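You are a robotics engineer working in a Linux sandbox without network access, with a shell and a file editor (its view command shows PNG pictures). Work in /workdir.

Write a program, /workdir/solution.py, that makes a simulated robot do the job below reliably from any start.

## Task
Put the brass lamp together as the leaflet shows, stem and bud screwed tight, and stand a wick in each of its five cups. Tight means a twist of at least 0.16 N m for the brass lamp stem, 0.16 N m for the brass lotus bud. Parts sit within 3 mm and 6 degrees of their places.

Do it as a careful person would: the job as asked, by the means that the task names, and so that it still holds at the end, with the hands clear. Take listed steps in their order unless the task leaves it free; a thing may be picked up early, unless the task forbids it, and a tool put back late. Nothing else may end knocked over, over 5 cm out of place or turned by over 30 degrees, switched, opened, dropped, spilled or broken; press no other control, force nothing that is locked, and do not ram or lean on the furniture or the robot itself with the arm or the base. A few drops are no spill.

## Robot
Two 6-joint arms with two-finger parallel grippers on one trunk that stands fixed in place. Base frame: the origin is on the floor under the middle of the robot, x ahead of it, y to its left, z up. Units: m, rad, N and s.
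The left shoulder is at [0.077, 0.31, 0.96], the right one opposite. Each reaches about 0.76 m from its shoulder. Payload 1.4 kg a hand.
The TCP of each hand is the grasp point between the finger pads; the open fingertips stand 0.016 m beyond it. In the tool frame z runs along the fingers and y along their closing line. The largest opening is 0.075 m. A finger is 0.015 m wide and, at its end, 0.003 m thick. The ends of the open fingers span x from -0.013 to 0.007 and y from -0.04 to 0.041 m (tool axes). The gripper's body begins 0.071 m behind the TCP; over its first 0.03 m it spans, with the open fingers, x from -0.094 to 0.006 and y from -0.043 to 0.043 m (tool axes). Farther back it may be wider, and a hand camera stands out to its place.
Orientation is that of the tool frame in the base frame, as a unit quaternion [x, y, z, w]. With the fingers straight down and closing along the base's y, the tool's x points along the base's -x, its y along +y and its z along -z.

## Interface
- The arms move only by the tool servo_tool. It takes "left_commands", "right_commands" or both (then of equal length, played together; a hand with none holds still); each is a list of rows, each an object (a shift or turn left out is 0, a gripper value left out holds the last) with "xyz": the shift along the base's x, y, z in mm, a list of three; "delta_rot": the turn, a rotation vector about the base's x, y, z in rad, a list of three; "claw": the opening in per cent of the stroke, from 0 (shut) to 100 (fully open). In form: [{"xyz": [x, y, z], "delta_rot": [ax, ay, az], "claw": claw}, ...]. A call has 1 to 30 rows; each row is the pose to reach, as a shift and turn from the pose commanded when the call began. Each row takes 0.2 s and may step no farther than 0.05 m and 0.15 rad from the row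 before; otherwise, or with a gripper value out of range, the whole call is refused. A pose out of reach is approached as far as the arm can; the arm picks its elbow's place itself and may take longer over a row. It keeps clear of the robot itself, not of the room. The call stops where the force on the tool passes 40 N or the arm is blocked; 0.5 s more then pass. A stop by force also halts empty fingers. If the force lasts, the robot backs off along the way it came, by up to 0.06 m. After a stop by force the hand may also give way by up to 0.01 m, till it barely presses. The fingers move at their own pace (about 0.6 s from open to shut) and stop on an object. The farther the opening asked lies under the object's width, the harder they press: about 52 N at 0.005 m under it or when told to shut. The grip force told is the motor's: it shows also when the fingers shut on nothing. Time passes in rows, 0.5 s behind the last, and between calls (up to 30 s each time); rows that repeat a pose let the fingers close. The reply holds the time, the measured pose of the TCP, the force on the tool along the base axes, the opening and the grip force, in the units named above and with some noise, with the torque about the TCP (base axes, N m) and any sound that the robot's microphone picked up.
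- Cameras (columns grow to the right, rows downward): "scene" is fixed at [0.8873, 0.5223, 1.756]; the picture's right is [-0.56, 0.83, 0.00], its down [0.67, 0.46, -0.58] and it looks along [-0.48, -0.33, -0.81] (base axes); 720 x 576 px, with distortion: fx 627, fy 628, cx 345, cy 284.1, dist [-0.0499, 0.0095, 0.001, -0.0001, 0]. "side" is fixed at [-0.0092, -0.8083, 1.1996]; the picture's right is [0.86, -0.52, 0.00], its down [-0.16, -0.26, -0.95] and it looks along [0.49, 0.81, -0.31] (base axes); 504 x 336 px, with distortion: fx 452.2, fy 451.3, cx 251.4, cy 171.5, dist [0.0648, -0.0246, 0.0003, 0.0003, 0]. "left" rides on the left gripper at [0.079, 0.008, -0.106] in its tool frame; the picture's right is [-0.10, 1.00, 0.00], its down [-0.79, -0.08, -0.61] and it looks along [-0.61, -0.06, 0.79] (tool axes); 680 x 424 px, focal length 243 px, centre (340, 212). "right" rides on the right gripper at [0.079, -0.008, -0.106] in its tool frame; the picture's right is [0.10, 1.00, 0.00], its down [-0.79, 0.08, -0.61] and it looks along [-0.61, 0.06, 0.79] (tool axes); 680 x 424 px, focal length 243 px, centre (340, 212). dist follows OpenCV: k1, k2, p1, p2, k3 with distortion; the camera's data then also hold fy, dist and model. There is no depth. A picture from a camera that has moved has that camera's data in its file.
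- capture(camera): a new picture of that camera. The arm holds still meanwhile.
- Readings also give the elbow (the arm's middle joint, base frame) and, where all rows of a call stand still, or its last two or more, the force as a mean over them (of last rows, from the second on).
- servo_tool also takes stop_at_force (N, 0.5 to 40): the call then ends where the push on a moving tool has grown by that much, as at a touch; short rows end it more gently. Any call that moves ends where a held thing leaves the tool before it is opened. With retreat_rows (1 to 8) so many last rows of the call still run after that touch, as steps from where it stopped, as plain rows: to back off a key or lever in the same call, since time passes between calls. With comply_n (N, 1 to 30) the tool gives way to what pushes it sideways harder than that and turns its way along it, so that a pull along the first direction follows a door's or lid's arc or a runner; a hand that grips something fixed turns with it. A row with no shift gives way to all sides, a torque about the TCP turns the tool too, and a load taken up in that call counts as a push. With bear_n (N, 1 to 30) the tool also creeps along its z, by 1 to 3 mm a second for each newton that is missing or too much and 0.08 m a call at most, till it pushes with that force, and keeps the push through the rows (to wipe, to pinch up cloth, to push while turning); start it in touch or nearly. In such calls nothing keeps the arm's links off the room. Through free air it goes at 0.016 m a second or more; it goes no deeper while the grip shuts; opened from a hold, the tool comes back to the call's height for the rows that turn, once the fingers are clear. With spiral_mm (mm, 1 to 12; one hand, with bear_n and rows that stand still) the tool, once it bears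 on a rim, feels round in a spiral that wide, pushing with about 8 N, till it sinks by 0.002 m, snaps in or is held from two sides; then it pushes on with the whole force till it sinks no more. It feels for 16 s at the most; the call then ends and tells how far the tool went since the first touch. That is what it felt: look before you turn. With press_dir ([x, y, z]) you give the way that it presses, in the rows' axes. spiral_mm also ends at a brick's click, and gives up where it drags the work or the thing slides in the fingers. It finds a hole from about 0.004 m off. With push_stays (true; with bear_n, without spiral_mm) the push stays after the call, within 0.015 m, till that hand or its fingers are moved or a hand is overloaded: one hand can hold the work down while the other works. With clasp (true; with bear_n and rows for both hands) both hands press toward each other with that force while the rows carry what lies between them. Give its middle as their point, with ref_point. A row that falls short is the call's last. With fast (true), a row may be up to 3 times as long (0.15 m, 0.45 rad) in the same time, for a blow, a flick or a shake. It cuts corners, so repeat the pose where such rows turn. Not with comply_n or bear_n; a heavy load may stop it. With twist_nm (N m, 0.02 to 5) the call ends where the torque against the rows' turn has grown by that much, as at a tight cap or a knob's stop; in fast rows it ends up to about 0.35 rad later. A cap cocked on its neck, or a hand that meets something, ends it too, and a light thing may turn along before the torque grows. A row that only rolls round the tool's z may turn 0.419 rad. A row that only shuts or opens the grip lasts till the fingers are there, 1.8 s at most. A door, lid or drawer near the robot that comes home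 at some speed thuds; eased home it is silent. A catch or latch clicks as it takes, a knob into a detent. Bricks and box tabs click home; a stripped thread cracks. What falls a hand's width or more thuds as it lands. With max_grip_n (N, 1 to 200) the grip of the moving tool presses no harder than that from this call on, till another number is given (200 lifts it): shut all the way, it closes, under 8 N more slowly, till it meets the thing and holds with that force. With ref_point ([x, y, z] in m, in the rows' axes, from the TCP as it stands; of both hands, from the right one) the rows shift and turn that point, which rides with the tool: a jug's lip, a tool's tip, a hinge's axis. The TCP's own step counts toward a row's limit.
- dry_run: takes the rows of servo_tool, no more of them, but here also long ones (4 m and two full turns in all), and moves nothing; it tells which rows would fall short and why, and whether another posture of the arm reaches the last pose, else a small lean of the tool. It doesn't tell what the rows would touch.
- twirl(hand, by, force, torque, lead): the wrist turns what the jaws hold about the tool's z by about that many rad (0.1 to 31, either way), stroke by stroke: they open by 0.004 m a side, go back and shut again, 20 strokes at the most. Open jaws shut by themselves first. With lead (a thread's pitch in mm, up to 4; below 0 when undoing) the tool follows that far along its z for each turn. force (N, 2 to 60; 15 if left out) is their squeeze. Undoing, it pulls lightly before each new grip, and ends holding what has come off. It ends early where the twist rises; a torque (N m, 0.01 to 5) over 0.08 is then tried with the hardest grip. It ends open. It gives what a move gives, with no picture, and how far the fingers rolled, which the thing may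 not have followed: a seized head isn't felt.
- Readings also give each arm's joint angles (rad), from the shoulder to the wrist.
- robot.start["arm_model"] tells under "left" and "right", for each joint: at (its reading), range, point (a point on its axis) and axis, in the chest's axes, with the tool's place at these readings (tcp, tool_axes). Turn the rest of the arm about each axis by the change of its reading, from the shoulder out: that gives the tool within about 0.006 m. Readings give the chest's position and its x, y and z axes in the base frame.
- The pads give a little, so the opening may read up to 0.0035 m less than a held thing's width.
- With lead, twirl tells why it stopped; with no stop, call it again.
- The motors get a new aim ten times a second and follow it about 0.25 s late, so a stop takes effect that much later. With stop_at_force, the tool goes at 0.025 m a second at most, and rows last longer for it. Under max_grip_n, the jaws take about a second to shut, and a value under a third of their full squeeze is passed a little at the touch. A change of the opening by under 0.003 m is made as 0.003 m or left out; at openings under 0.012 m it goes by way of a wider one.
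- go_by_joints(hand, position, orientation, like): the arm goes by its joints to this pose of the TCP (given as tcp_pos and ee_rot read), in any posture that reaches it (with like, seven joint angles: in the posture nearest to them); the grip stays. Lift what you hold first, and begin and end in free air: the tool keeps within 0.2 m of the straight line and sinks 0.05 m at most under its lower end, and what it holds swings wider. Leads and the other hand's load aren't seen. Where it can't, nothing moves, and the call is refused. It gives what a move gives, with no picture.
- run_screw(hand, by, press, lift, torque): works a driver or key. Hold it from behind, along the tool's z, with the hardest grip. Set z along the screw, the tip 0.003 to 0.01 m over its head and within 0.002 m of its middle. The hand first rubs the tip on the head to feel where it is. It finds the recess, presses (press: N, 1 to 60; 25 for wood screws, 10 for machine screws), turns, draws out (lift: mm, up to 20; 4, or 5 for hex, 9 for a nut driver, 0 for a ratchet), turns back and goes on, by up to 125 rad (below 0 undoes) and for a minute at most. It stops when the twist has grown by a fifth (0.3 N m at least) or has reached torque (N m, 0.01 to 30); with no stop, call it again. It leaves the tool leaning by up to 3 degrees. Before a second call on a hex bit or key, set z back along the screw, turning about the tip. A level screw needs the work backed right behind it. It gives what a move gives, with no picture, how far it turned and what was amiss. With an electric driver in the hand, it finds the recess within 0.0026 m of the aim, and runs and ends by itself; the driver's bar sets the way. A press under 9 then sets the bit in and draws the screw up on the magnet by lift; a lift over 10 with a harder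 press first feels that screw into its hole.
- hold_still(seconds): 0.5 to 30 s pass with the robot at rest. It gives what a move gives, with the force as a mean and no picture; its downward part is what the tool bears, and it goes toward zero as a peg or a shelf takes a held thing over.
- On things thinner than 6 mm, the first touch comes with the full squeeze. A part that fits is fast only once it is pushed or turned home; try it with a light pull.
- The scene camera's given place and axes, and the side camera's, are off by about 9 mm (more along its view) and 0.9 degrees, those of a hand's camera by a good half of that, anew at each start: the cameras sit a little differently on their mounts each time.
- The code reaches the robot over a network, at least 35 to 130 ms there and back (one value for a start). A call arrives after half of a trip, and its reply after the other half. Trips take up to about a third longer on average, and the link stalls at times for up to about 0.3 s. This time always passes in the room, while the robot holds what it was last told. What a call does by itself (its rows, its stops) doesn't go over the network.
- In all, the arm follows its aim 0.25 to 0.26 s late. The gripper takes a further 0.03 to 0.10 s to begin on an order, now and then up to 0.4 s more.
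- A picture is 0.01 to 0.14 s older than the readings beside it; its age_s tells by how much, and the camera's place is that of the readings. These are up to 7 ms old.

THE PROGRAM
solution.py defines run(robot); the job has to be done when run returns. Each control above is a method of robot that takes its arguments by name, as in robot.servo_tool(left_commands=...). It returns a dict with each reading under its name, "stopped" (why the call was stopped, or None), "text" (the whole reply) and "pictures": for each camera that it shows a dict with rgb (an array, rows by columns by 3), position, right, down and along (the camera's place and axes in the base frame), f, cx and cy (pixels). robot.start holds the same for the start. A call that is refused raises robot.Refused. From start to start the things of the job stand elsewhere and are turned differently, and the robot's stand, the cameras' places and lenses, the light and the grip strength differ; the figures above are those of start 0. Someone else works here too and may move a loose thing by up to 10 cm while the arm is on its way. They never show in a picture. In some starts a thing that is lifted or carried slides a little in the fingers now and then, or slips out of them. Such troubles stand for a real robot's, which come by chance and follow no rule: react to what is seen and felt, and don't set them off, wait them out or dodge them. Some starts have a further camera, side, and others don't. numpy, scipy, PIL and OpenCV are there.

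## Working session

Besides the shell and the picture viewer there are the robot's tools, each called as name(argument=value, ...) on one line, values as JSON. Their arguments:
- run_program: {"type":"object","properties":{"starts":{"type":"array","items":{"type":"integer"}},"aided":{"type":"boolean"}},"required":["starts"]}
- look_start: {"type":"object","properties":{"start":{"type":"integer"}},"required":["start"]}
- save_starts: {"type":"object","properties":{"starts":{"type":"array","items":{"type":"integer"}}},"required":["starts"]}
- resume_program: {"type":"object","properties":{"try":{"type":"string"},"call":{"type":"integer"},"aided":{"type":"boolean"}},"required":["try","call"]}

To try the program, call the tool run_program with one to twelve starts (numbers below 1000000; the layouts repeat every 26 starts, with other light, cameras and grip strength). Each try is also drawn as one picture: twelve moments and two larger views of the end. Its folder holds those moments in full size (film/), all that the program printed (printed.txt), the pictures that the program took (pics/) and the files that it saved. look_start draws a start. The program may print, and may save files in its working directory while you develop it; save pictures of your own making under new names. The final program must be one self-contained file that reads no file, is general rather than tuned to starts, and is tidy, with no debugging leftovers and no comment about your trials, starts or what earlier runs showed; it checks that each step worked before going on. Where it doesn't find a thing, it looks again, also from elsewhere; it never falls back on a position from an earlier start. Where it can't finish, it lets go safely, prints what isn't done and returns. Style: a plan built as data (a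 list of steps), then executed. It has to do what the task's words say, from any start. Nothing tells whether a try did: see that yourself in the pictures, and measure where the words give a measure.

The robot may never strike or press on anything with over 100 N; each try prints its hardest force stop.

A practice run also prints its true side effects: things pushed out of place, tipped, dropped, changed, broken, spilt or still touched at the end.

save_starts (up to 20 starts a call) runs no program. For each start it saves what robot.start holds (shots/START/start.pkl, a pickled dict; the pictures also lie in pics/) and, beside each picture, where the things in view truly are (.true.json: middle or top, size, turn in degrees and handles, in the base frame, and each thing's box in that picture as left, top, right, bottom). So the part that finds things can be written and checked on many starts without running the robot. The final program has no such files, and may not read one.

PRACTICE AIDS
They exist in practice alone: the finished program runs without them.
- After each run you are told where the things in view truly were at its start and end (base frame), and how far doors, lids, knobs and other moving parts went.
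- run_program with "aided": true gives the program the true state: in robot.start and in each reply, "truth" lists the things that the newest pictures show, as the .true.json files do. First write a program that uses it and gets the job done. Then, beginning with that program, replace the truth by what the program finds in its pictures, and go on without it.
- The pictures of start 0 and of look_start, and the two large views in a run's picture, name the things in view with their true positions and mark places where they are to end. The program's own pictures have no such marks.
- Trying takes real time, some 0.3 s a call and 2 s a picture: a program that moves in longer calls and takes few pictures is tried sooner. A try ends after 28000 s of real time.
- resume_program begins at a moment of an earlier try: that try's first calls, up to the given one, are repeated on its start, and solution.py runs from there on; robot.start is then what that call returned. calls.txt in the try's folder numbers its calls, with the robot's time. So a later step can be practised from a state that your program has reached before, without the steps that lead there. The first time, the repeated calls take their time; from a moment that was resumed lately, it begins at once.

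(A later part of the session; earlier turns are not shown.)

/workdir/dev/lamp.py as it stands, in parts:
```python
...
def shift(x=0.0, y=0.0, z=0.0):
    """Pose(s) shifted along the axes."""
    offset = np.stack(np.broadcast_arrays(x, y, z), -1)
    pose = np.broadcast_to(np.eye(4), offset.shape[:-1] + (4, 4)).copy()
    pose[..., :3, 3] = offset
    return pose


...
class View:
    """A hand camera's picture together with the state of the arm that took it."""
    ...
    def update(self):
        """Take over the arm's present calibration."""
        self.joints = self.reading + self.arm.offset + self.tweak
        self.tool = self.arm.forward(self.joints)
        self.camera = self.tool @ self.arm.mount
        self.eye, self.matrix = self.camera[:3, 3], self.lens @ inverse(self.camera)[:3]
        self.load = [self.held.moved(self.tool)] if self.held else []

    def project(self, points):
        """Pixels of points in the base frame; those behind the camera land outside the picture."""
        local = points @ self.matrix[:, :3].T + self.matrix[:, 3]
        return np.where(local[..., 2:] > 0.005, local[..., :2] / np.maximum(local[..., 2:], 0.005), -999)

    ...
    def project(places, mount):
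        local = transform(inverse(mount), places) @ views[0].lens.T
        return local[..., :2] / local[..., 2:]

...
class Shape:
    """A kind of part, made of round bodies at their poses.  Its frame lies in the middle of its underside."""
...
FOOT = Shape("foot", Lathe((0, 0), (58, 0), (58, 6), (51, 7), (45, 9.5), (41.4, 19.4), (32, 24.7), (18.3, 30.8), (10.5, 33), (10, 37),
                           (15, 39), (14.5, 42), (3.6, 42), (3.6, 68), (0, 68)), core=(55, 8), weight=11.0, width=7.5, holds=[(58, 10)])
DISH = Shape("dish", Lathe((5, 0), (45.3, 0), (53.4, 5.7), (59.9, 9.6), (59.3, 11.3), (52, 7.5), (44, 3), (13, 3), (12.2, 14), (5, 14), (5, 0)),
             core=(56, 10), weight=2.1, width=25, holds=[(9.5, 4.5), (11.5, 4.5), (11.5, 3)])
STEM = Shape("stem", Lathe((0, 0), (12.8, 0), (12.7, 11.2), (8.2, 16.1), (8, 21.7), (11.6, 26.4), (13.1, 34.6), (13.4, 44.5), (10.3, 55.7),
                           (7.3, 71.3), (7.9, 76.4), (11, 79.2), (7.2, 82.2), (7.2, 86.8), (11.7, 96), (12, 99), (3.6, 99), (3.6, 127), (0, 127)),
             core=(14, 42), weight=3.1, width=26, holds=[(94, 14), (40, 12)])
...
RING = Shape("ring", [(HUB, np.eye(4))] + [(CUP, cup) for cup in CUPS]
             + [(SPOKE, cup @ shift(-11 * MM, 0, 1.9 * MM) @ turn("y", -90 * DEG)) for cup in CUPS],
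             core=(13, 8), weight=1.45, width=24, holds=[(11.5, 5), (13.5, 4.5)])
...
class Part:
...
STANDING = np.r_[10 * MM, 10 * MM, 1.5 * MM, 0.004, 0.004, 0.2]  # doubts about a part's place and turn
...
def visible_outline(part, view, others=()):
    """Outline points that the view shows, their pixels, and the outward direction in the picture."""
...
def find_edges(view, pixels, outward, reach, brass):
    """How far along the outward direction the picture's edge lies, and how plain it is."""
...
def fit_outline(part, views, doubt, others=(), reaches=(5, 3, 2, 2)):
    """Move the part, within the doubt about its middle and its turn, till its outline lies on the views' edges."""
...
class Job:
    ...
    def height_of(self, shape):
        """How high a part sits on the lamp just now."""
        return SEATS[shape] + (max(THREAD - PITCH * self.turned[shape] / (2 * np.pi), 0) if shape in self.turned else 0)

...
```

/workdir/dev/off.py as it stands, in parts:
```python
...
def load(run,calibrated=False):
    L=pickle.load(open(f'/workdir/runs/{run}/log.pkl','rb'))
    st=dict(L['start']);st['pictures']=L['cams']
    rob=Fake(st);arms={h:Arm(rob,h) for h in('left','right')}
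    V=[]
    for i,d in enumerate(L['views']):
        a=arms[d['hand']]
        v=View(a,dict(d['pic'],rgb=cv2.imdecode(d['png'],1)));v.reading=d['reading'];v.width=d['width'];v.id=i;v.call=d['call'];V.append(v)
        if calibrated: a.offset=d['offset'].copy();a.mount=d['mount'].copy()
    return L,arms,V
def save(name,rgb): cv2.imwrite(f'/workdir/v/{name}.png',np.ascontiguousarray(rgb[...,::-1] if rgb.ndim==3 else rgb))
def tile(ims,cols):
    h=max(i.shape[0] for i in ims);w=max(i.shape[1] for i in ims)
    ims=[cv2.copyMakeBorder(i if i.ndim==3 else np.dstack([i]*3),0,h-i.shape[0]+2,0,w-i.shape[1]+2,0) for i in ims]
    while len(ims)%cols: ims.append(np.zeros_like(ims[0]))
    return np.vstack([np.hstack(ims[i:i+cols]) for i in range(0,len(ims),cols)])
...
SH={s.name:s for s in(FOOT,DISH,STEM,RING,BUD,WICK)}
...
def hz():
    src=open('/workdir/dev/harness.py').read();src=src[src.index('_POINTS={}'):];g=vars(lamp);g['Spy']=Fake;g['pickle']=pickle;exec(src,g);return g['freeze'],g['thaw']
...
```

```bash
cd /workdir && tail -2 runs/017_start8/out.txt | cut -c1-400; grep "turn " runs/017_start8/out.txt | awk '{printf "%s:%s ", $3,$4} END{print ""}'; grep "turn " runs/017_start8/out.txt | tail -12; python3 - <<'E'
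import pickle
L=pickle.load(open('/workdir/runs/017_start8/log.pkl','rb'))
for k in (147,584): print(k, L['calls'][k][2]['text'][:900],'\n')
E
```

```text
Refused: row 12 steps farther than a row can; nothing moved

0.5:0.01 1.0:-0.01 1.4:-0.02 1.9:-0.01 2.4:-0.03 2.9:-0.01 3.4:-0.10 3.8:0.02 4.3:0.01 4.8:-0.02 5.3:-0.02 5.8:0.01 6.2:0.03 6.7:-0.01 7.2:-0.02 7.7:0.04 8.2:0.01 8.6:-0.01 9.1:-0.01 9.6:0.01 10.1:-0.05 10.6:0.02 11.0:0.01 11.5:-0.02 12.0:-0.01 12.5:-0.01 13.0:-0.02 13.4:-0.02 13.9:0.02 14.4:-0.04 14.9:-0.01 15.4:0.01 15.8:0.02 16.3:0.00 16.8:-0.03 17.3:0.00 17.8:0.03 18.2:-0.09 18.7:-0.02 19.2:0.22 19.7:0.46 0.5:0.02 1.0:0.01 1.6:0.06 2.1:0.03 2.6:0.02 3.1:0.02 3.7:0.00 4.2:0.06 4.7:0.00 5.2:-0.01 5.8:0.03 6.3:0.01 6.8:0.01 7.3:0.01 7.9:0.01 8.4:0.03 8.9:0.02 9.4:0.06 9.9:0.01 10.5:0.03 11.0:0.00 11.5:0.02 12.0:0.05 12.6:0.01 13.1:0.03 13.6:-0.01 14.1:0.00 14.7:0.06 15.2:0.02 15.7:0.02 16.2:-0.01 16.8:0.06 17.3:0.03 17.8:0.01 18.3:0.01 18.8:0.01 19.4:0.01 19.9:0.05 20.4:0.00 20.9:0.00 21.5:-0.03 22.0:-0.02 22.5:0.06 23.0:0.07 23.6:-0.03 24.1:0.02 24.6:0.04 25.1:0.06 25.7:0.02 26.2:0.01 26.7:-0.04 27.2:-0.05 27.8:0.01 28.3:0.00 28.8:-0.04 29.3:-0.01 29.8:0.05 30.4:-0.01 30.9:0.04 31.4:-0.04 31.9:0.00 32.5:0.04 33.0:0.03 33.5:-0.01 34.0:-0.03 34.6:-0.02 35.1:0.00 35.6:0.00 36.1:0.04 36.7:-0.02 37.2:-0.06 37.7:0.05 38.2:0.51 38.7:0.52 : 
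[548] turn 33.5 -0.01 [-0. -0.  1.  2. -3.  1.] [-3.5  1.6 -0.3] 25.4
[549] turn 34.0 -0.03 [-0.  0.  2.  1. -5.  2.] [-0.4 -0.6  2. ] 25.4
[557] turn 34.6 -0.02 [-0. -1.  2. -4. -3.  1.] [2.6 0.5 3.5] 25.4
[558] turn 35.1 0.00 [-1. -1.  1. -4. -5. -1.] [0.9 0.7 2.2] 25.4
[559] turn 35.6 0.00 [-0. -1.  1. -3.  0.  1.] [-3.4  1.7  0.3] 25.4
[560] turn 36.1 0.04 [-0. -1.  1. -5. -2.  4.] [-2.6  1.2  0.2] 25.4
[561] turn 36.7 -0.02 [-0. -1.  1. -1.  0.  4.] [-2.6  0.   0. ] 25.4
[569] turn 37.2 -0.06 [-0. -1.  1. -1. -4. -1.] [ 1.9 -1.7  3.2] 25.7
[570] turn 37.7 0.05 [-0. -0.  1.  1. -0.  7.] [ 3.9 -1.1  3.5] 25.7
[571] turn 38.2 0.51 [-0. -1.  1. -0.  2. 52.] [-3.8 -1.  -0.5] 25.4
[572] turn 38.7 0.52 [ -0.  -2.   1. -10.   7.  54.] [-2.1 -1.  -0.1] 25.4
147 time: 312.2
left_tcp_pos: [0.417, 0.1732, 0.8688]
left_ee_rot: [-0.676, 0.729, 0.074, 0.077]
left_ft_force: [0.2, -2.7, 10.4]
left_moment: [0.22, -0.17, 0.03]
left_grip_width: 0.0363
left_grip_force: 0.8
left_joint angles: [0.321, 0.482, 0.0, 1.649, 1.066, 1.778, 1.824]
left_elbow: [0.1952, 0.255, 1.1938]
right_tcp_pos: [0.1553, -0.5671, 1.0725]
right_ee_rot: [0.56, 0.785, -0.154, 0.215]
right_ft_force: [1.1, 0.1, 0.0]
right_moment: [0.03, -0.02, 0.02]
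right_grip_width: 0.0526
right_grip_force: 0.0
right_joint angles: [-1.223, -0.225, 0.0, 1.695, 1.136, 1.581, 0.012]
right_elbow: [0.047, -0.2629, 1.217]
left joints allow a turn about the tool's z of: [4.014, -0.175]
chest position: [-0.0001, -0.0001, 0.96]
chest axes: [[1.0, 0.0, 0.0002], [0.0, 1.0, 0.0001], [-0.0002, -0.0001, 1.0]] 

584 time: 1047.7
left_tcp_pos: [0.2529, -0.1554, 0.8235]
left_ee_rot: [0.998, -0.025, 0.029, -0.051]
left_ft_force: [-0.9, 4.3, 0.1]
left_moment: [-0.03, 0.02, 0.03]
left_grip_width: 0.0246
left_grip_force: 0.1
left_joint angles: [1.285, 1.026, 0.0, 0.93, 1.264, 1.658, -1.904]
left_elbow: [0.1301, 0.0641, 1.0969]
left hand out of reach, approached as far as the arm can: row 2 (row 2: the arm would meet the robot's body; short by 0.008 m and 0.017 rad)
right_tcp_pos: [0.1558, -0.5666, 1.0728]
right_ee_rot: [0.557, 0.787, -0.156, 0.215]
right_ft_force: [-0.5, -0.4, -0.1]
right_moment: [0.0, 0.03, 0.03]
right_grip_width: 0.0456
right_grip_force: 0.1
right_joint angles: [-1.22, -0.229, 0.0, 1.698, 1.134, 1.583, 0.009]
right_elbow: [0.046, -0.263, 1.2172]
left joints allow a turn about the tool's z of: [0.0, -0.698]
chest position: [0.0001, -0.0, 0.96]
chest axes: [[1.0, 0.0, 0.0], [0.0, 1.0, 0.0 
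```

View /workdir/runs/017_start8/film.png

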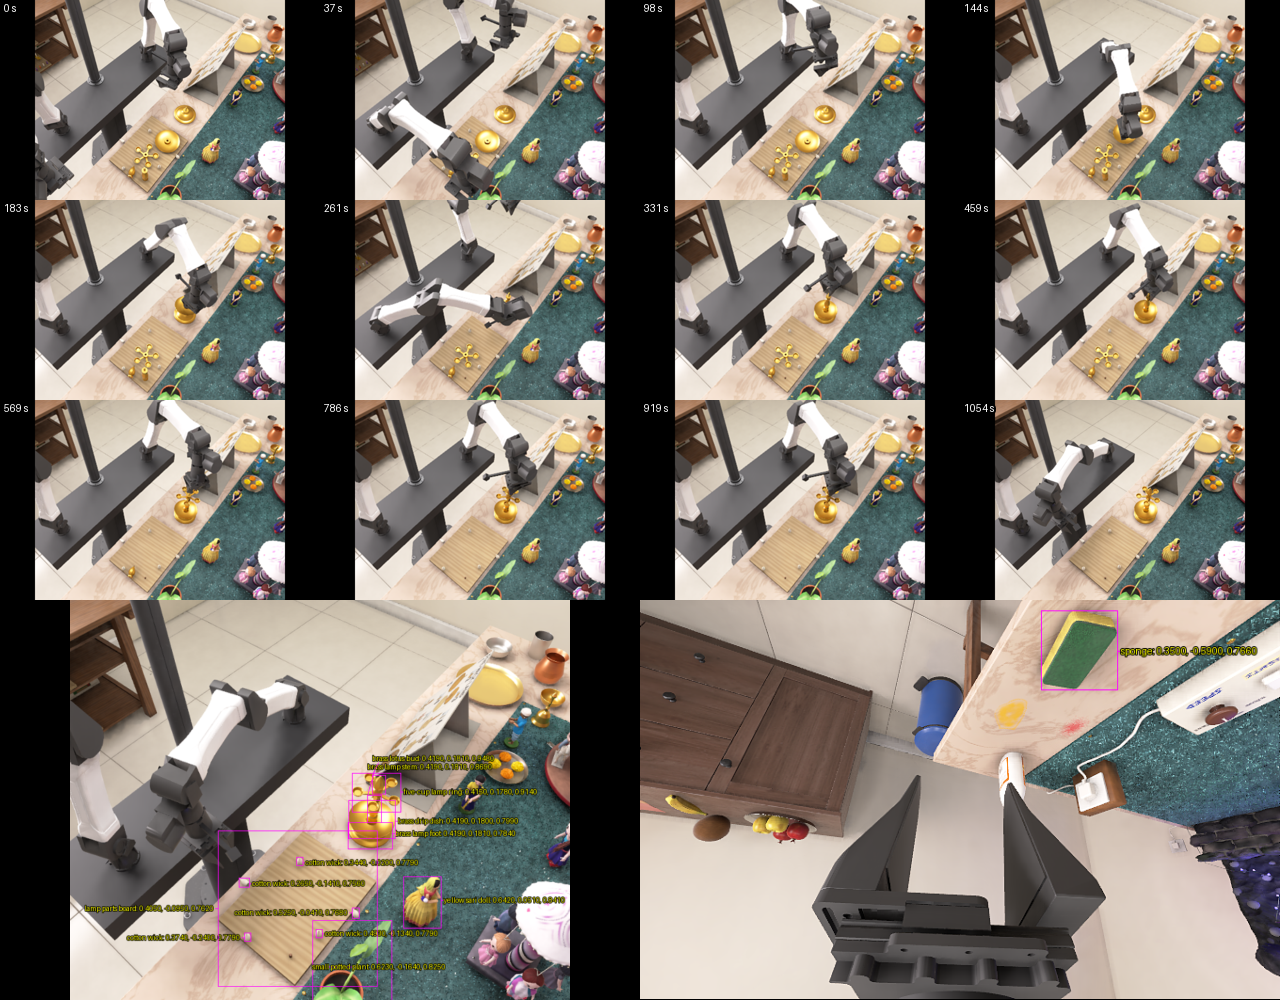

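```bash
cd /workdir/dev && cat >> off.py <<'E'
def loadj(run,state=None,step=None):
    "log, job (state after step), views"
    d=f'/workdir/runs/{run}';L=pickle.load(open(d+'/log.pkl','rb'))
    f=state or glob.glob(f'{d}/state_s{step}_*.pkl')[0];job=hz()[1](open(f,'rb').read(),None)[1];arms={a.name:a for a in job.arms};V=[]
    for i,e in enumerate(L['views']):
        a=arms[e['hand']];h=a.held;a.held=e['held'] and Part(SH[e['held'][0]],e['held'][1])
        v=View(a,dict(e['pic'],rgb=cv2.imdecode(e['png'],1)));a.held=h;v.reading=e['reading'];v.width=e['width'];v.id=i;v.call=e['call'];v.update();V.append(v)
        v.truth=L['calls'][e['call']-1][2].get('truth')
    return L,job,V
def drawm(part,v,others=(),size=300,pad=1.25,reach=2):
    "outline coloured by whether an edge was found: green hit, red miss"
    pts,px,out,_=visible_outline(part,v,others);c=v.project(part.middle)
    R=min(max(abs(v.project(part.skin)-c).max()*pad,8),300);s=size/2/R
    im=cv2.warpAffine(v.rgb,np.array([[s,0,size/2-s*c[0]],[0,s,size/2-s*c[1]]]),(size,size),flags=cv2.INTER_CUBIC if s>1 else cv2.INTER_AREA)
    if len(pts):
        miss,plain=find_edges(v,px,out,reach,part.shape.brass);h=np.minimum(plain/.04,1)*np.clip(2-abs(miss)/.7,0,1)
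        for p,k in zip(px,h): cv2.circle(im,tuple(np.int32(((p-c)*s+size/2)*16)),16,(0,160,0) if k>.5 else (255,0,255),-1,cv2.LINE_AA,4)
        cv2.putText(im,'%d %.2f n%d'%(v.id,h.mean(),len(h)),(2,12),0,.45,(0,0,255))
    return im
def whole_of(job,shapes=None):
    ps=[p for p in job.lamp.values() if p.shape is not RING and(shapes is None or p.shape in shapes)]
    return Part(Shape("lamp",[(p.shape.bodies[0][0],shift(z=job.height_of(p.shape))) for p in ps],core=(0,0)),job.lamp[FOOT].pose)
E
python3 - <<'E'
from off import *
L,job,V=loadj('017_start8',step=7)
ims=[]
for ids,shapes,oth in(((20,21),[FOOT],[]),((34,35),[FOOT,DISH],[]),((82,83),[FOOT,DISH,STEM],[job.lamp[RING]]),((93,94),None,[job.lamp[RING]])):
    w=whole_of(job,shapes);vs=[V[i] for i in ids];fit_outline(w,vs,STANDING,oth,(8,5,3,2))
    ims+=[drawm(w,v,oth,size=380,pad=1.1) for v in vs]
save('a1',tile(ims,4))
E
```

```text
(no output)
```

View /workdir/v/a1.png

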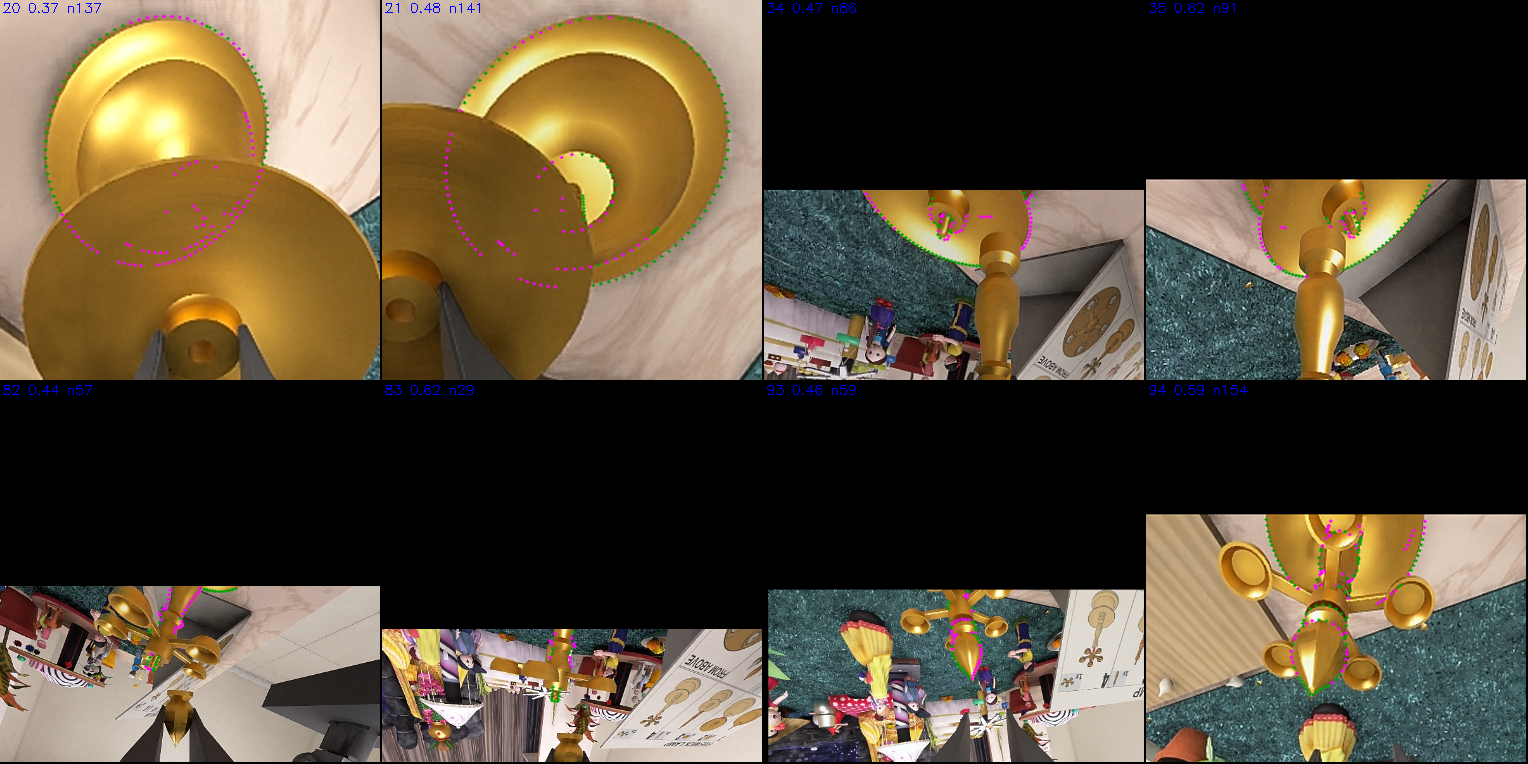

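```bash
cd /workdir && f(){ grep -v "move\|adjust\|spot\|turn \|approach\|checkpoint\|^ \[" $1 | cut -c1-150 | awk '/lamp \[|ring \[/{n++; if(n>4) next} !/lamp \[|ring \[/{n=0} {print}'; }; f runs/017_start0/out.txt | tail -n +13 | head -120
```

```text
[36] STEP put the dish on the foot t=None
[42] refind dish [-1.1 -0.7 -0.6  0.3  8.6 30.8] tilt 0 match 0.92 colour 0.84 [17, 18]
[42] route dish left 1.3 [[ 0.6124 -0.3536 -0.7071]
[44] refind dish [-0.   0.   0.2 -0.1  0.7  3.6] tilt 0 match 0.87 colour 0.86 [17, 18, 19]
[48] gripped dish 23.4 [ 0.8 -0.4  0.5 -0.6 -0.7 -0. ]
[54] lamp [ -1.4  -1.1   0.3  -1.9  -2.6 -15.8] match 0.66 [20, 21]
[54] held dish [ -0.7  -0.7   0.2  -9.6  -2.1 -12.2] match 0.90 w 23.4 [20, 21]
[56] lamp [-0.6 -0.   0.2 -0.5 -7.8 36. ] match 0.71 [20, 21, 22]
[56] held dish [ -0.1  -0.   -0.    0.4   0.8 -16.8] match 0.88 w 23.4 [22]
[56] stud [-0.  -0.   0.  -0.4 -0.8 -7.2] 0.71
[60] peck [0. 0.] [ -0.9  -0.1 -14. ] [0.6 0.  0. ]
[61] seated [ 0.5 -0.4 -1.2] [-0.1  0.  -0.4]
[67] lamp [ 1.4 -0.5 -0.2  2.3  4.7 94.3] match 0.88 [23, 24]
[67] seat dish [ 0.2 -0.1 -0. ] tilt 0.1 match 0.89
[67] STEP stand the stem on the foot t=None
[73] refind stem [ -1.4   0.7   0.2   0.4   3.4 -73.8] tilt 0 match 0.89 colour 0.83 [25, 26]
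[73] route stem right 0.4 [[ 0.8529  0.1504 -0.5   ]
[75] refind stem [ -0.2  -0.5   0.   -2.    0.1 -23.1] tilt 0 match 0.83 colour 0.82 [25, 26, 27]
[79] gripped stem 23.0 [ 0.4  0.7  0.6 -0.8  2.2  1.6]
[85] lamp [ -0.6   0.8  -2.    0.2   1.8 -81.4] match 0.61 [28, 29]
[85] held stem [  1.   -0.1   0.8 -10.   28.  -26.1] match 0.86 w 23.0 [28, 29]
[87] lamp [ -1.3  -1.4   1.1  -6.3  14.4 164.4] match 0.52 [28, 29, 30]
[87] held stem [-0.  -0.  -0.1 -3.6  4.2  0.7] match 0.91 w 23.0 [30]
[87] stud [  -0.    -0.3   -0.4   -2.9   -6.4 -112.4] 0.64
[91] peck [0. 0.] [ 3.3  4.  -1.2] [ 0.2 -0.6  0.3]
[92] peck [-1.  -0.5] [ 5.   5.1 -0.9] [ 2.4  1.2 -0.2]
[93] peck [1.5 0.5] [ 4.7  3.7 -1.3] [-0.7 -0.8 -0.1]
[94] peck [-0.5  2. ] [ 6.7  8.2 -0.5] [2.2 2.5 0.1]
[95] peck [ 1. -2.] [ 7.1  3.9 -0.9] [3.9 3.3 0.3]
[96] peck [-2.5  0.5] [ 0.   2.4 -9.1] [0.7 0.8 1.6]
[97] seated [0.8 3.2 2.9] [ 0.4 -0.1  2.2]
[103] lamp [  0.6  -0.5   1.1   2.9 -15.2 132.7] match 0.70 [31, 32]
[103] seat stem [-0.2 -0.1 -0. ] tilt 1.6 match 0.76
[103] STEP screw the stem tight t=None
[103] strokes right 90 [[ 0.6209  0.7399 -0.2588]
[107] lamp [  0.4   0.7  -0.5   5.2   1.3 107.4] match 0.60 [33, 34]
[113] idle [np.float64(0.03), np.float64(0.02), np.float64(0.02)]
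[116] lamp [ -1.1  -1.   -0.3  -4.5   3.  192.5] match 0.83 [35, 36]
[126] lamp [-0.2  1.   0.3  0.3 -1.5 16.9] match 0.64 [37, 38]
[134] TROUBLE screw the stem tight a pose is out of reach
[139] strokes right 100 [[ 0.6428  0.766   0.    ]
[143] lamp [ 0.6  0.6  0.3  3.8 -6.2  2.1] match 0.81 [40, 41]
[150] idle [np.float64(0.07), np.float64(0.01), np.float64(0.06)]
[153] lamp [-1.4 -0.4 -1.4 -3.4  9.9 -9.9] match 0.78 [42, 43]
[163] lamp [ 0.5  0.2  1.3 -1.  -0.  93. ] match 0.61 [44, 45]
[173] lamp [-0.   0.  -0.5  0.8 -1.4 10.2] match 0.64 [46, 47]
[183] lamp [  0.7  -1.5   0.4 -11.2  -0.9  91.5] match 0.57 [48, 49]
[195] TROUBLE screw the stem tight a pose is out of reach
[200] strokes right 90 [[ 0.8365  0.483  -0.2588]
[204] lamp [  -0.5    5.8    1.    59.1    1.4 -264.2] match 0.59 [52, 53]
[210] idle [np.float64(0.02), np.float64(0.03), np.float64(0.05)]
[213] lamp [  -0.4   -0.9   -1.   -24.7    5.2 -206. ] match 0.86 [54, 55]
[223] lamp [   0.2   -0.2    0.4    0.2    0.4 -281.4] match 0.85 [56, 57]
[233] lamp [  -0.3    0.3    0.2   -2.2   -1.  -322.3] match 0.65 [58, 59]
[241] TROUBLE screw the stem tight a pose is out of reach
[246] strokes right 100 [[ 0.866   0.5     0.    ]
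[250] lamp [   1.1   -0.2   -0.1    6.7  -10.9 -385.7] match 0.73 [61, 62]
[257] idle [np.float64(0.07), np.float64(0.04), np.float64(0.02)]
[260] lamp [  -0.7   -0.    -0.7   -5.4   10.2 -315.7] match 0.83 [63, 64]
[270] lamp [   0.3   -0.3    0.3   -0.1   -1.5 -340.2] match 0.84 [65, 66]
[280] lamp [  -0.5    0.3   -0.1    0.1    2.5 -282. ] match 0.71 [67, 68]
[290] lamp [  -2.1    3.5   -0.3   -4.5   -4.2 -314.7] match 0.82 [69, 70]
[305] strokes right 100 [[ 0.866   0.5     0.    ]
[309] lamp [  -1.6    4.4    1.3   15.8   -7.6 -374.5] match 0.75 [73, 74]
[315] idle [np.float64(0.05), np.float64(0.07), np.float64(0.05)]
[318] lamp [  -1.1   -2.4   -1.7  -14.8    9.4 -266.7] match 0.74 [75, 76]
[328] lamp [   2.3   -8.6    0.6   -0.4   -6.2 -545.3] match 0.43 [77, 78]
[328] TROUBLE screw the stem tight the lamp can't be made out
[332] strokes right 90 [[ 0.9397  0.342   0.    ]
[336] lamp [   1.8   -8.4    1.9    4.4   -7.2 -459.8] match 0.79 [79, 80]
[342] idle [np.float64(0.08), np.float64(0.02), np.float64(0.06)]
[345] lamp [  -1.9   -0.3   -1.6   -6.3    6.3 -355.8] match 0.74 [81, 82]
[356] lamp [  -5.3   13.2    1.6    2.2   -8.2 -493.8] match 0.82 [83, 84]
[356] seat stem [0.1 0.1 0.1] tilt 0.1 match 0.81
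[356] STEP put the ring on the stem t=None
[363] refind ring [-1.6 -0.4 -0.1 -4.7  6.2 -2.8] tilt 0 match 0.73 colour 0.93 [85, 86]
[363] route ring left 1.0 [[ 0.2418 -0.6645 -0.7071]
[365] refind ring [0.3 0.1 0.2 0.4 0.7 0.4] tilt 0 match 0.73 colour 0.92 [85, 86, 87]
[368] gripped ring 23.0 [ 0.1  0.1 -0.5  3.1  1.5 -4.1]
[374] lamp [   1.6    0.8   -1.3    1.     0.9 -473. ] match 0.80 [88, 89]
[374] held ring [-1.7  0.1 -0.4 -2.3  0.7  2.1] match 0.72 w 23.0 [88, 89]
[376] lamp [  -0.5   -0.2    0.3   -1.6    2.1 -454.6] match 0.81 [88, 89, 90]
[376] held ring [-0.2 -0.1 -0.2  0.2  3.2 -0.2] match 0.75 w 23.0 [90]
[376] stud [ 0.1 -0.1 -0.  -1.  -1.4  3. ] 0.81
[380] peck [0. 0.] [ 6.2 -1.3 -1.3] [-0.4 -0.3  4.1]
[381] peck [-1.  -0.5] [ 6.6 -2.2 -1.4] [1.  0.4 3.2]
[382] peck [1.5 0.5] [ 7.8 -1.2 -1.4] [ 0.3 -0.5  3.9]
[383] peck [-0.5  2. ] [ 7.6 -0.2 -1.3] [ 0.7 -0.8  3.3]
[384] peck [ 1. -2.] [ 7.2 -3.  -1.3] [0.6 0.8 4.1]
[385] peck [-2.5  0.5] [ -2.2  -0.  -11.3] [-0.4  0.1  0.9]
[386] seated [-0.3 -0.2  0.1] [-0.1 -0.4  2.4]
[392] lamp [  -0.5   -0.4    0.2   -4.5   -0.2 -464.7] match 0.77 [91, 92]
[392] ring [  0.3  -1.    1.    4.9  -5.5 -12.5] match 0.80
[392] seat ring [ 0.  -0.1  0.1] tilt 0.1 match 0.81
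[392] STEP stand the bud on the stem t=None
[398] seek bud [ 0.663 -0.212  0.764] []
[402] seek bud [ 0.6828 -0.2371  0.764 ] []
[406] seek bud [ 0.6839 -0.1071  0.764 ] []
[410] seek bud [ 0.5528 -0.236   0.764 ] [(array([ 0.4722, -0.1278,  0.7809]), np.float64(0.65))]
[414] refind bud [   2.6    3.2   -3.7   54.6 -126.2    2.1] tilt 89 match 0.65 colour 0.81 [101, 102]
[414] TROUBLE stand the bud on the stem the bud is no longer there
[422] seek bud [ 0.4722 -0.1278  0.7809] [(array([ 0.4735, -0.1238,  0.7752]), np.float64(0.79))]
[426] refind bud [   0.2   -0.5    1.    90.6 -226.7    8.2] tilt 91 match 0.81 colour 0.85 [105, 106]
[426] route bud right 1.2 [[-0.9077 -0.3304 -0.2588]
[428] refind bud [  -0.2   -0.1    0.    33.2 -124.2   -7.7] tilt 91 match 0.82 colour 0.81 [105, 106, 107]
[431] gripped bud 25.7 [-0.9  0.1 -1.7  1.5  2.7  4.3]
[437] lamp [   1.5    2.5    0.     3.    -4.7 -459.8] match 0.67 [108, 109]
[437] ring [-0.6 -0.5  0.1 -5.6  4.4  4.3] match 0.40
[437] held bud [ -0.9  -0.2  -0.4  18.5 -32.1  -5.4] match 0.91 w 25.7 [108, 109]
[439] lamp [   0.3   -0.1   -0.7    0.9    0.1 -599.3] match 0.63 [108, 109, 110]
[439] ring [-0.3 -0.8  0.1 -6.9  4.8 -0.7] match 0.34
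[439] held bud [-0.3 -0.4 -0.1 -0.1 -4.3 -0.4] match 0.93 w 25.7 [110]
[439] stud [ -0.1  -0.2  -0.2  -0.3  -0.7 -37.1] 0.62
[443] peck [0. 0.] [ 1.5  2.8 -2.8] [-1.6 -0.6  1.6]
[444] peck [-0.5 -1. ] [ 2.2  3.1 -2.5] [0.3 0.1 1.6]
[445] peck [-1.   1.5] [ 1.   4.4 -2.3] [-0.1  0.1  1.3]
[446] peck [1.5 0. ] [ 3.1  2.4 -2.2] [-0.5  0.7  1.6]
[447] peck [-2.5 -0.5] [ 1.   4.4 -1.8] [1.6 1.6 1.9]
[448] peck [ 1. -2.] [ 3.6  1.  -2.4] [-0.2  0.4  1.4]
[449] peck [-1.5 -2.5] [ 2.3  1.5 -2.1] [1.4 0.5 1.6]
```

```bash
cd /workdir && grep "turn " runs/017_start0/out.txt | cut -c1-110 | awk 'NR%3==0' | head -24; grep "TROUBLE\|peck\|seat\|gripped\|strokes\|refind\|held\|seek" runs/017_start0/out.txt | cut -c1-130 | tail -n +52 | head -60 | grep -v "peck" ; grep peck runs/017_start0/out.txt | tail -8
```

```text
[121] turn 1.6 0.02 [-1.  1.  3.  1. -3. 15.] [-2.2 -5.   1.2] 23.4
[131] turn 3.1 0.08 [ 0.  0.  3. -1. -2.  4.] [-5.3 -8.1  2.9] 23.0
[158] turn 4.9 0.01 [-0.  1.  6. -2. -2.  8.] [-3.4 -6.3  3. ] 23.4
[168] turn 6.6 0.02 [ 0.  0.  2.  8. -3.  2.] [-5.1 -8.6  2.6] 23.0
[178] turn 8.4 0.01 [-0.  1.  4.  7. -1.  8.] [-2.9 -5.3  2.1] 23.4
[188] turn 10.1 -0.01 [ 0.  1.  3. 18. -5.  1.] [-2.3 -4.5  2.8] 23.0
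[218] turn 11.7 -0.01 [-2.  0.  4. -3. -2.  2.] [-6.3 -6.6  2.5] 23.0
[228] turn 13.3 0.00 [-0.  1.  3. -5. -7. 18.] [-2.1 -4.5  1.5] 23.0
[238] turn 14.8 -0.05 [ 0.  0.  4. -5. -7.  8.] [-1.8 -5.5  1.6] 23.0
[265] turn 16.6 0.05 [-0.  0.  4. -2.  2. -3.] [-7.1 -9.1  4.1] 23.0
[275] turn 18.3 -0.02 [-0.  0.  3.  1. -1.  3.] [-3.4 -6.2  1.8] 23.4
[285] turn 20.1 0.18 [-3.  3.  4. -2.  0. 13.] [-6.2 -7.4  2.7] 23.0
[295] turn 21.8 0.09 [-7. 17.  4.  6. -0. 81.] [-4.4 -5.9  2.3] 23.0
[348] turn 23.5 0.17 [ -4.   1.   6.  17. -16.  47.] [ 0.1 -2.2  2.8] 23.0
[414] TROUBLE stand the bud on the stem the bud is no longer there
[422] seek bud [ 0.4722 -0.1278  0.7809] [(array([ 0.4735, -0.1238,  0.7752]), np.float64(0.79))]
[426] refind bud [   0.2   -0.5    1.    90.6 -226.7    8.2] tilt 91 match 0.81 colour 0.85 [105, 106]
[428] refind bud [  -0.2   -0.1    0.    33.2 -124.2   -7.7] tilt 91 match 0.82 colour 0.81 [105, 106, 107]
[431] gripped bud 25.7 [-0.9  0.1 -1.7  1.5  2.7  4.3]
[437] held bud [ -0.9  -0.2  -0.4  18.5 -32.1  -5.4] match 0.91 w 25.7 [108, 109]
[439] held bud [-0.3 -0.4 -0.1 -0.1 -4.3 -0.4] match 0.93 w 25.7 [110]
[462] TROUBLE stand the bud on the stem the bud doesn't go on its stud
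[475] seek bud [ 0.663 -0.212  0.764] []
[479] seek bud [ 0.6828 -0.2371  0.764 ] []
[483] seek bud [ 0.6839 -0.1071  0.764 ] []
[487] seek bud [ 0.5528 -0.236   0.764 ] []
[491] seek bud [ 0.5539 -0.106   0.764 ] []
[495] seek bud [ 0.6816 -0.3671  0.764 ] []
[499] seek bud [ 0.5516 -0.366   0.764 ] []
[503] seek bud [0.685  0.0229 0.764 ] []
[507] seek bud [ 0.4228 -0.2349  0.764 ] []
[511] seek bud [0.555 0.024 0.764] []
[515] seek bud [ 0.4239 -0.1049  0.764 ] []
[519] seek bud [ 0.4216 -0.3649  0.764 ] []
[525] seek bud [0.4251 0.0251 0.764 ] []
[529] seek bud [0.6862 0.1529 0.764 ] [(array([0.5862, 0.2102, 0.7935]), np.float64(0.7))]
[533] refind bud [   8.7   -0.4   -3.4  -93.1  -71.  -209.3] tilt 81 match 0.65 colour 0.82 [139, 140]
[533] TROUBLE stand the bud on the stem the bud has been moved
[541] held bud [ 0.1 -0.2 -0.3 -5.9 -5.4 14.7] match 0.93 w 25.7 [141]
[554] refind bud [   1.7    0.2   -1.  -239.8  206.  -312.2] tilt 44 match 0.32 colour 0.17 [142, 143]
[554] TROUBLE stand the bud on the stem the bud is no longer there
[565] refind bud [   1.1    0.7   -4.2  140.1 -114.6    3.3] tilt 90 match 0.87 colour 0.75 [144, 145]
[567] refind bud [   0.1   -0.4   -0.5  169.6 -168.9   -1.6] tilt 90 match 0.75 colour 0.79 [144, 145, 146]
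[571] gripped bud 25.4 [ 0.7  0.7  0.9 -0.6  0.9 -0.2]
[577] held bud [ -1.4  -0.8  -1.  -12.1 -29.2   0.7] match 0.89 w 25.4 [147, 148]
[579] held bud [-0.2 -0.2 -0.2  4.1 -2.2 -0.1] match 0.79 w 25.4 [149]
[585] peck [ 1.5 -1.5] [ 2.8  0.7 -1.9] [-0.9 -0.6  0.7]
[586] peck [-2.  -1.5] [ 0.3  1.1 -1.6] [ 0.9 -0.3  1.7]
[587] peck [ 0. -3.] [ 1.8 -0.3 -1.7] [ 0.3 -1.   1.6]
[588] peck [-3.   0.5] [-0.9  2.6 -2. ] [ 1.8 -0.1  2.1]
[589] peck [ 2.5 -2.5] [ 3.9 -0.6 -1.6] [1.2 1.1 1.7]
[590] peck [-2.5 -2.5] [-0.9 -1.  -5.2] [3.2 2.  0.5]
[626] peck [0. 0.] [ 0.  -0.3 -2.8] [ 1.1 -0.9  7.9]
[627] peck [0. 2.] [ 1.1  1.9 -6. ] [0.6 0.  6. ]
```

```bash
cd /workdir && grep "TROUBLE\|peck\|seat\|gripped\|strokes\|refind\|held\|seek\|down" runs/017_start5/out.txt | cut -c1-140 | head -90;  grep "turn " runs/017_start5/out.txt | awk '{printf "%s:%s ", $3,$4} END{print ""}'
```

```text
[43] refind dish [-1.6  1.1  0.9  2.1  8.  87.8] tilt 0 match 0.82 colour 0.85 [17, 18]
[45] refind dish [-0.4 -0.3  0.  -0.2  0.3 54.5] tilt 0 match 0.77 colour 0.89 [17, 18, 19]
[49] gripped dish 23.5 [-1.5  0.3 -1.8 -0.2  2.9 -0.1]
[55] TROUBLE put the dish on the foot the lamp can't be made out
[58] held dish [-0.1  0.  -3.3  9.5  9.  -1.2] match 0.90 w 23.5 [22]
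[61] down [ 0.2 -0.1  1.9  0.5 -1.9 -0.5] rise 0.0
[70] refind dish [ 0.5 -0.2 -0.1 -4.6  2.6  9.3] tilt 0 match 0.68 colour 0.84 [23, 24]
[72] refind dish [-0.  -0.2  0.   2.2  0.5 24.3] tilt 0 match 0.75 colour 0.89 [23, 24, 25]
[76] gripped dish 23.8 [-1.   0.8 -0.7  2.1  3.1 -1. ]
[82] TROUBLE put the dish on the foot the lamp can't be made out
[85] held dish [-0.2  0.1 -0.4  7.4  2.7  1.1] match 0.88 w 23.8 [28]
[89] down [ 0.1  0.3  1.5  1.3 -0.8  2. ] rise -0.4
[98] refind dish [  0.   -0.5   0.7 -12.6   0.7 -31.5] tilt 0 match 0.72 colour 0.89 [29, 30]
[100] refind dish [ 0.3 -0.3  0.2  1.6 -1.6 36. ] tilt 0 match 0.75 colour 0.92 [29, 30, 31]
[102] gripped dish 23.5 [-0.4  0.3 -0.1 -0.8 -1.8  0. ]
[108] held dish [-0.2  0.  -0.3 -0.9  4.5  6.6] match 0.81 w 23.5 [32, 33]
[110] held dish [ 0.  -0.1 -0.2 -0.2  0.3  2.8] match 0.85 w 23.5 [34]
[113] peck [0. 0.] [ -0.   -0.4 -13.4] [-0.7 -0.9 -1.1]
[114] seated [-0.5 -0.4 -1.4] [-0.2 -0.5  1.2]
[120] seat dish [-0.   0.1  0.3] tilt 0.3 match 0.77
[124] refind stem [-2.1  1.7  1.  -0.1  0.1  3. ] tilt 0 match 0.82 colour 0.75 [37, 38]
[126] refind stem [   0.7   -0.4   -0.6   -0.4    0.2 -164.1] tilt 0 match 0.72 colour 0.79 [37, 38, 39]
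[130] gripped stem 23.1 [ 0.2 -0.9  1.2 -5.1 -0.3 -1.6]
[136] TROUBLE stand the stem on the foot the lamp can't be made out
[139] held stem [ 1.3 -0.5 -0.6 11.   8.2  2.6] match 0.87 w 23.1 [42]
[143] down [-0.6  0.5  0.2  0.9 -1.6  1.1] rise 0.0
[152] refind stem [  0.2  -0.9   0.3   0.9   8.6 -80.6] tilt 0 match 0.85 colour 0.90 [43, 44]
[154] refind stem [  0.6  -0.4  -0.5  -0.2   0.9 -73.6] tilt 0 match 0.72 colour 0.90 [43, 44, 45]
[157] gripped stem 22.4 [ 0.1 -0.5 -0.7 -0.8  5.7 -7.7]
[159] TROUBLE stand the stem on the foot the arm was stopped: stopped in row 6 (left hand): the held thing left the tool; the commanded pose
[167] seek stem [0.3866 0.1155 0.8909] [(array([0.3774, 0.1214, 0.8251]), np.float64(0.7))]
[171] refind stem [ -1.6  -0.2   2.8   5.8  -9.5 -65.6] tilt 0 match 0.69 colour 0.90 [48, 49]
[173] refind stem [ 0.2 -0.5 -0.9 -2.7  0.5 49.9] tilt 0 match 0.66 colour 0.91 [48, 49, 50]
[176] gripped stem 22.4 [ 0.3  0.1 -0.5  3.1 -1.9  5.9]
[182] held stem [-0.5 -0.3  0.5 -4.4 -1.2 -2. ] match 0.72 w 22.4 [51, 52]
[184] held stem [-0.3 -0.   0.1 -0.9  7.3  0.6] match 0.85 w 22.4 [53]
[186] peck [0. 0.] [ 6.5  0.2 -2.3] [1.8 0.8 7.1]
[187] peck [-1.  -0.5] [ 0.8 -0.5 -1.9] [ 1.7 -0.1  8.4]
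[188] peck [0. 2.] [ 2.3  1.5 -2.2] [0.1 0.3 8.6]
[189] peck [ 0.  -2.5] [ 2.2 -3.1 -2. ] [0.7 0.1 8.5]
[190] peck [-2.  1.] [-0.9  0.5 -2. ] [1.6 1.6 9. ]
[191] peck [ 2.5 -0.5] [ -1.2  -1.8 -10. ] [-1.5 -0.9  5.9]
[192] seated [-1.4 -1.9  1.8] [-1.1  0.2  4.2]
[198] seat stem [-0.4 -0.3  0.8] tilt 0.4 match 0.74
[198] strokes left 130 [[ 0.0885  0.2432 -0.9659]
[312] seat stem [-0.8 -0.3  0.9] tilt 0.5 match 0.83
[316] refind ring [-0.8  0.9  0.6 -6.  -3.1 -2.7] tilt 0 match 0.82 colour 0.94 [78, 79]
[318] refind ring [-0.3 -0.2 -0.1  0.9 -1.   0.1] tilt 0 match 0.85 colour 0.96 [78, 79, 80]
[322] gripped ring 23.1 [ 2.4 -1.3  1.5 -0.3 -2.8 -1.1]
[328] held ring [  0.1   0.   -0.2   1.6  19.8 -26.5] match 0.79 w 22.8 [81, 82]
[330] held ring [-0.1  0.1  0.2  0.7  3.2 -3.9] match 0.88 w 22.8 [83]
[334] peck [0. 0.] [ -1.6   0.1 -12.4] [-0.3 -0.5  0.6]
[335] seated [-1.7 -0.1  0.4] [1.1 1.7 5. ]
[341] seat ring [-0.4  0.2  0.7] tilt 0.7 match 0.65
[347] refind bud [   0.4   -0.2    2.5  -81.8 -309.8  -19.9] tilt 90 match 0.95 colour 0.94 [86, 87]
[349] refind bud [  -0.3    0.3   -0.8  -11.7 -233.1    9. ] tilt 90 match 0.76 colour 0.90 [86, 87, 88]
[353] gripped bud 25.5 [ 0.2 -0.   0.4 -2.   0.1 -1.5]
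[355] TROUBLE stand the bud on the stem the arm was stopped: stopped in row 8 (right hand): the held thing left the tool; the commanded pose
[363] seek bud [ 0.3875 -0.1038  0.8253] []
[367] seek bud [ 0.4136 -0.102   0.764 ] [(array([ 0.4217, -0.1013,  0.7736]), np.float64(0.77))]
[371] refind bud [  -0.8    0.3    2.    48.8 -410.1   21.3] tilt 86 match 0.94 colour 0.89 [93, 94]
[376] refind bud [ -0.5  -0.2  -0.2   6.  -18.   -1.3] tilt 86 match 0.84 colour 0.77 [93, 94, 95]
[380] gripped bud 25.8 [-0.3  0.3 -0.1 -0.5 -1.1  0. ]
[386] held bud [ 0.8 -0.5 -1.9 14.2 10.2  6.6] match 0.73 w 25.5 [96, 97]
[388] held bud [  0.3  -0.1   0.5 -11.5  -3.    0.2] match 0.63 w 25.5 [98]
[392] peck [0. 0.] [ 1.6 -0.9 -5.4] [-2.2 -2.5  3.9]
[393] seated [ 1.7 -0.2  6.3] [-4.6 -3.3  6. ]
[399] seat bud [ 0.7 -0.1 -0.5] tilt 1.0 match 0.53
[399] strokes left 140 [[ 0.     0.    -1.   ]
[496] TROUBLE screw the bud tight a pose is out of reach
[501] strokes left 140 [[-0.     0.    -1.   ]
[505] TROUBLE screw the bud tight the lamp can't be made out
[509] strokes left 140 [[-0.     0.    -1.   ]
[611] seat bud [-0.5 -2.  -1.7] tilt 3.2 match 0.42
[611] TROUBLE screw the bud tight the bud doesn't sit right
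[619] refind bud [ -1.6  -3.    3.1 -39.7  14.5  46.8] tilt 1 match 0.64 colour 0.82 [141, 142]
[619] TROUBLE screw the bud tight the bud is no longer there
[623] seek bud [0.378  0.3135 0.9459] []
[627] seek bud [0.4204 0.288  0.764 ] [(array([0.3641, 0.3721, 0.7895]), np.float64(0.71))]
[631] refind bud [   9.2   -6.1   -0.9 -371.5 -358.8   26.6] tilt 76 match 0.27 colour 0.68 [145, 146]
[631] TROUBLE screw the bud tight the bud has been moved
[640] refind bud [  -3.8   -2.8    9.  -170.9 -199.4  184.6] tilt 106 match 0.27 colour 0.74 [147, 148]
[640] TROUBLE screw the bud tight the bud is no longer there
0.6:-0.02 1.1:0.00 1.7:0.02 2.3:0.00 2.8:0.00 3.4:-0.01 4.0:-0.02 4.5:0.02 5.1:-0.01 5.7:0.02 6.2:-0.03 6.8:0.05 7.4:-0.07 7.9:-0.03 8.5:-0.01 9.1:-0.07 9.6:-0.03 10.2:0.01 10.8:0.01 11.3:-0.01 11.9:-0.03 12.5:-0.02 13.0:-0.02 13.6:-0.04 14.2:-0.03 14.7:0.00 15.3:0.00 15.9:0.04 16.4:-0.03 17.0:-0.02 17.6:0.02 18.2:-0.01 18.7:-0.04 19.3:0.52 19.9:0.37 0.6:0.08 1.2:-0.02 1.8:0.04 2.4:0.03 3.1:0.04 3.7:0.07 4.3:0.06 4.9:0.05 5.5:0.03 6.1:0.00 6.7:0.04 7.3:0.00 7.9:0.02 8.6:0.01 9.2:0.05 9.8:0.03 10.4:0.05 11.0:0.05 11.6:0.07 12.2:0.00 12.8:0.04 13.4:0.01 14.0:0.09 14.7:0.01 15.3:0.03 15.9:0.01 16.5:0.03 17.1:0.02 17.7:0.03 18.3:-0.03 18.9:0.02 19.5:0.01 20.2:0.01 20.8:0.04 21.4:0.04 22.0:0.03 22.6:0.03 23.2:0.01 23.8:0.02 24.4:0.06 25.0:0.02 25.7:0.03 26.3:0.05 26.9:0.01 27.5:0.04 28.1:0.01 28.7:0.03 29.3:0.05 29.9:0.01 30.5:0.02 31.2:0.02 31.8:0.06 32.4:0.04 33.0:0.00 33.6:0.02 34.2:0.06 34.8:0.02 35.4:0.01 36.0:-0.01 36.7:0.05 37.3:-0.01 37.9:0.30 38.5:0.38 
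```

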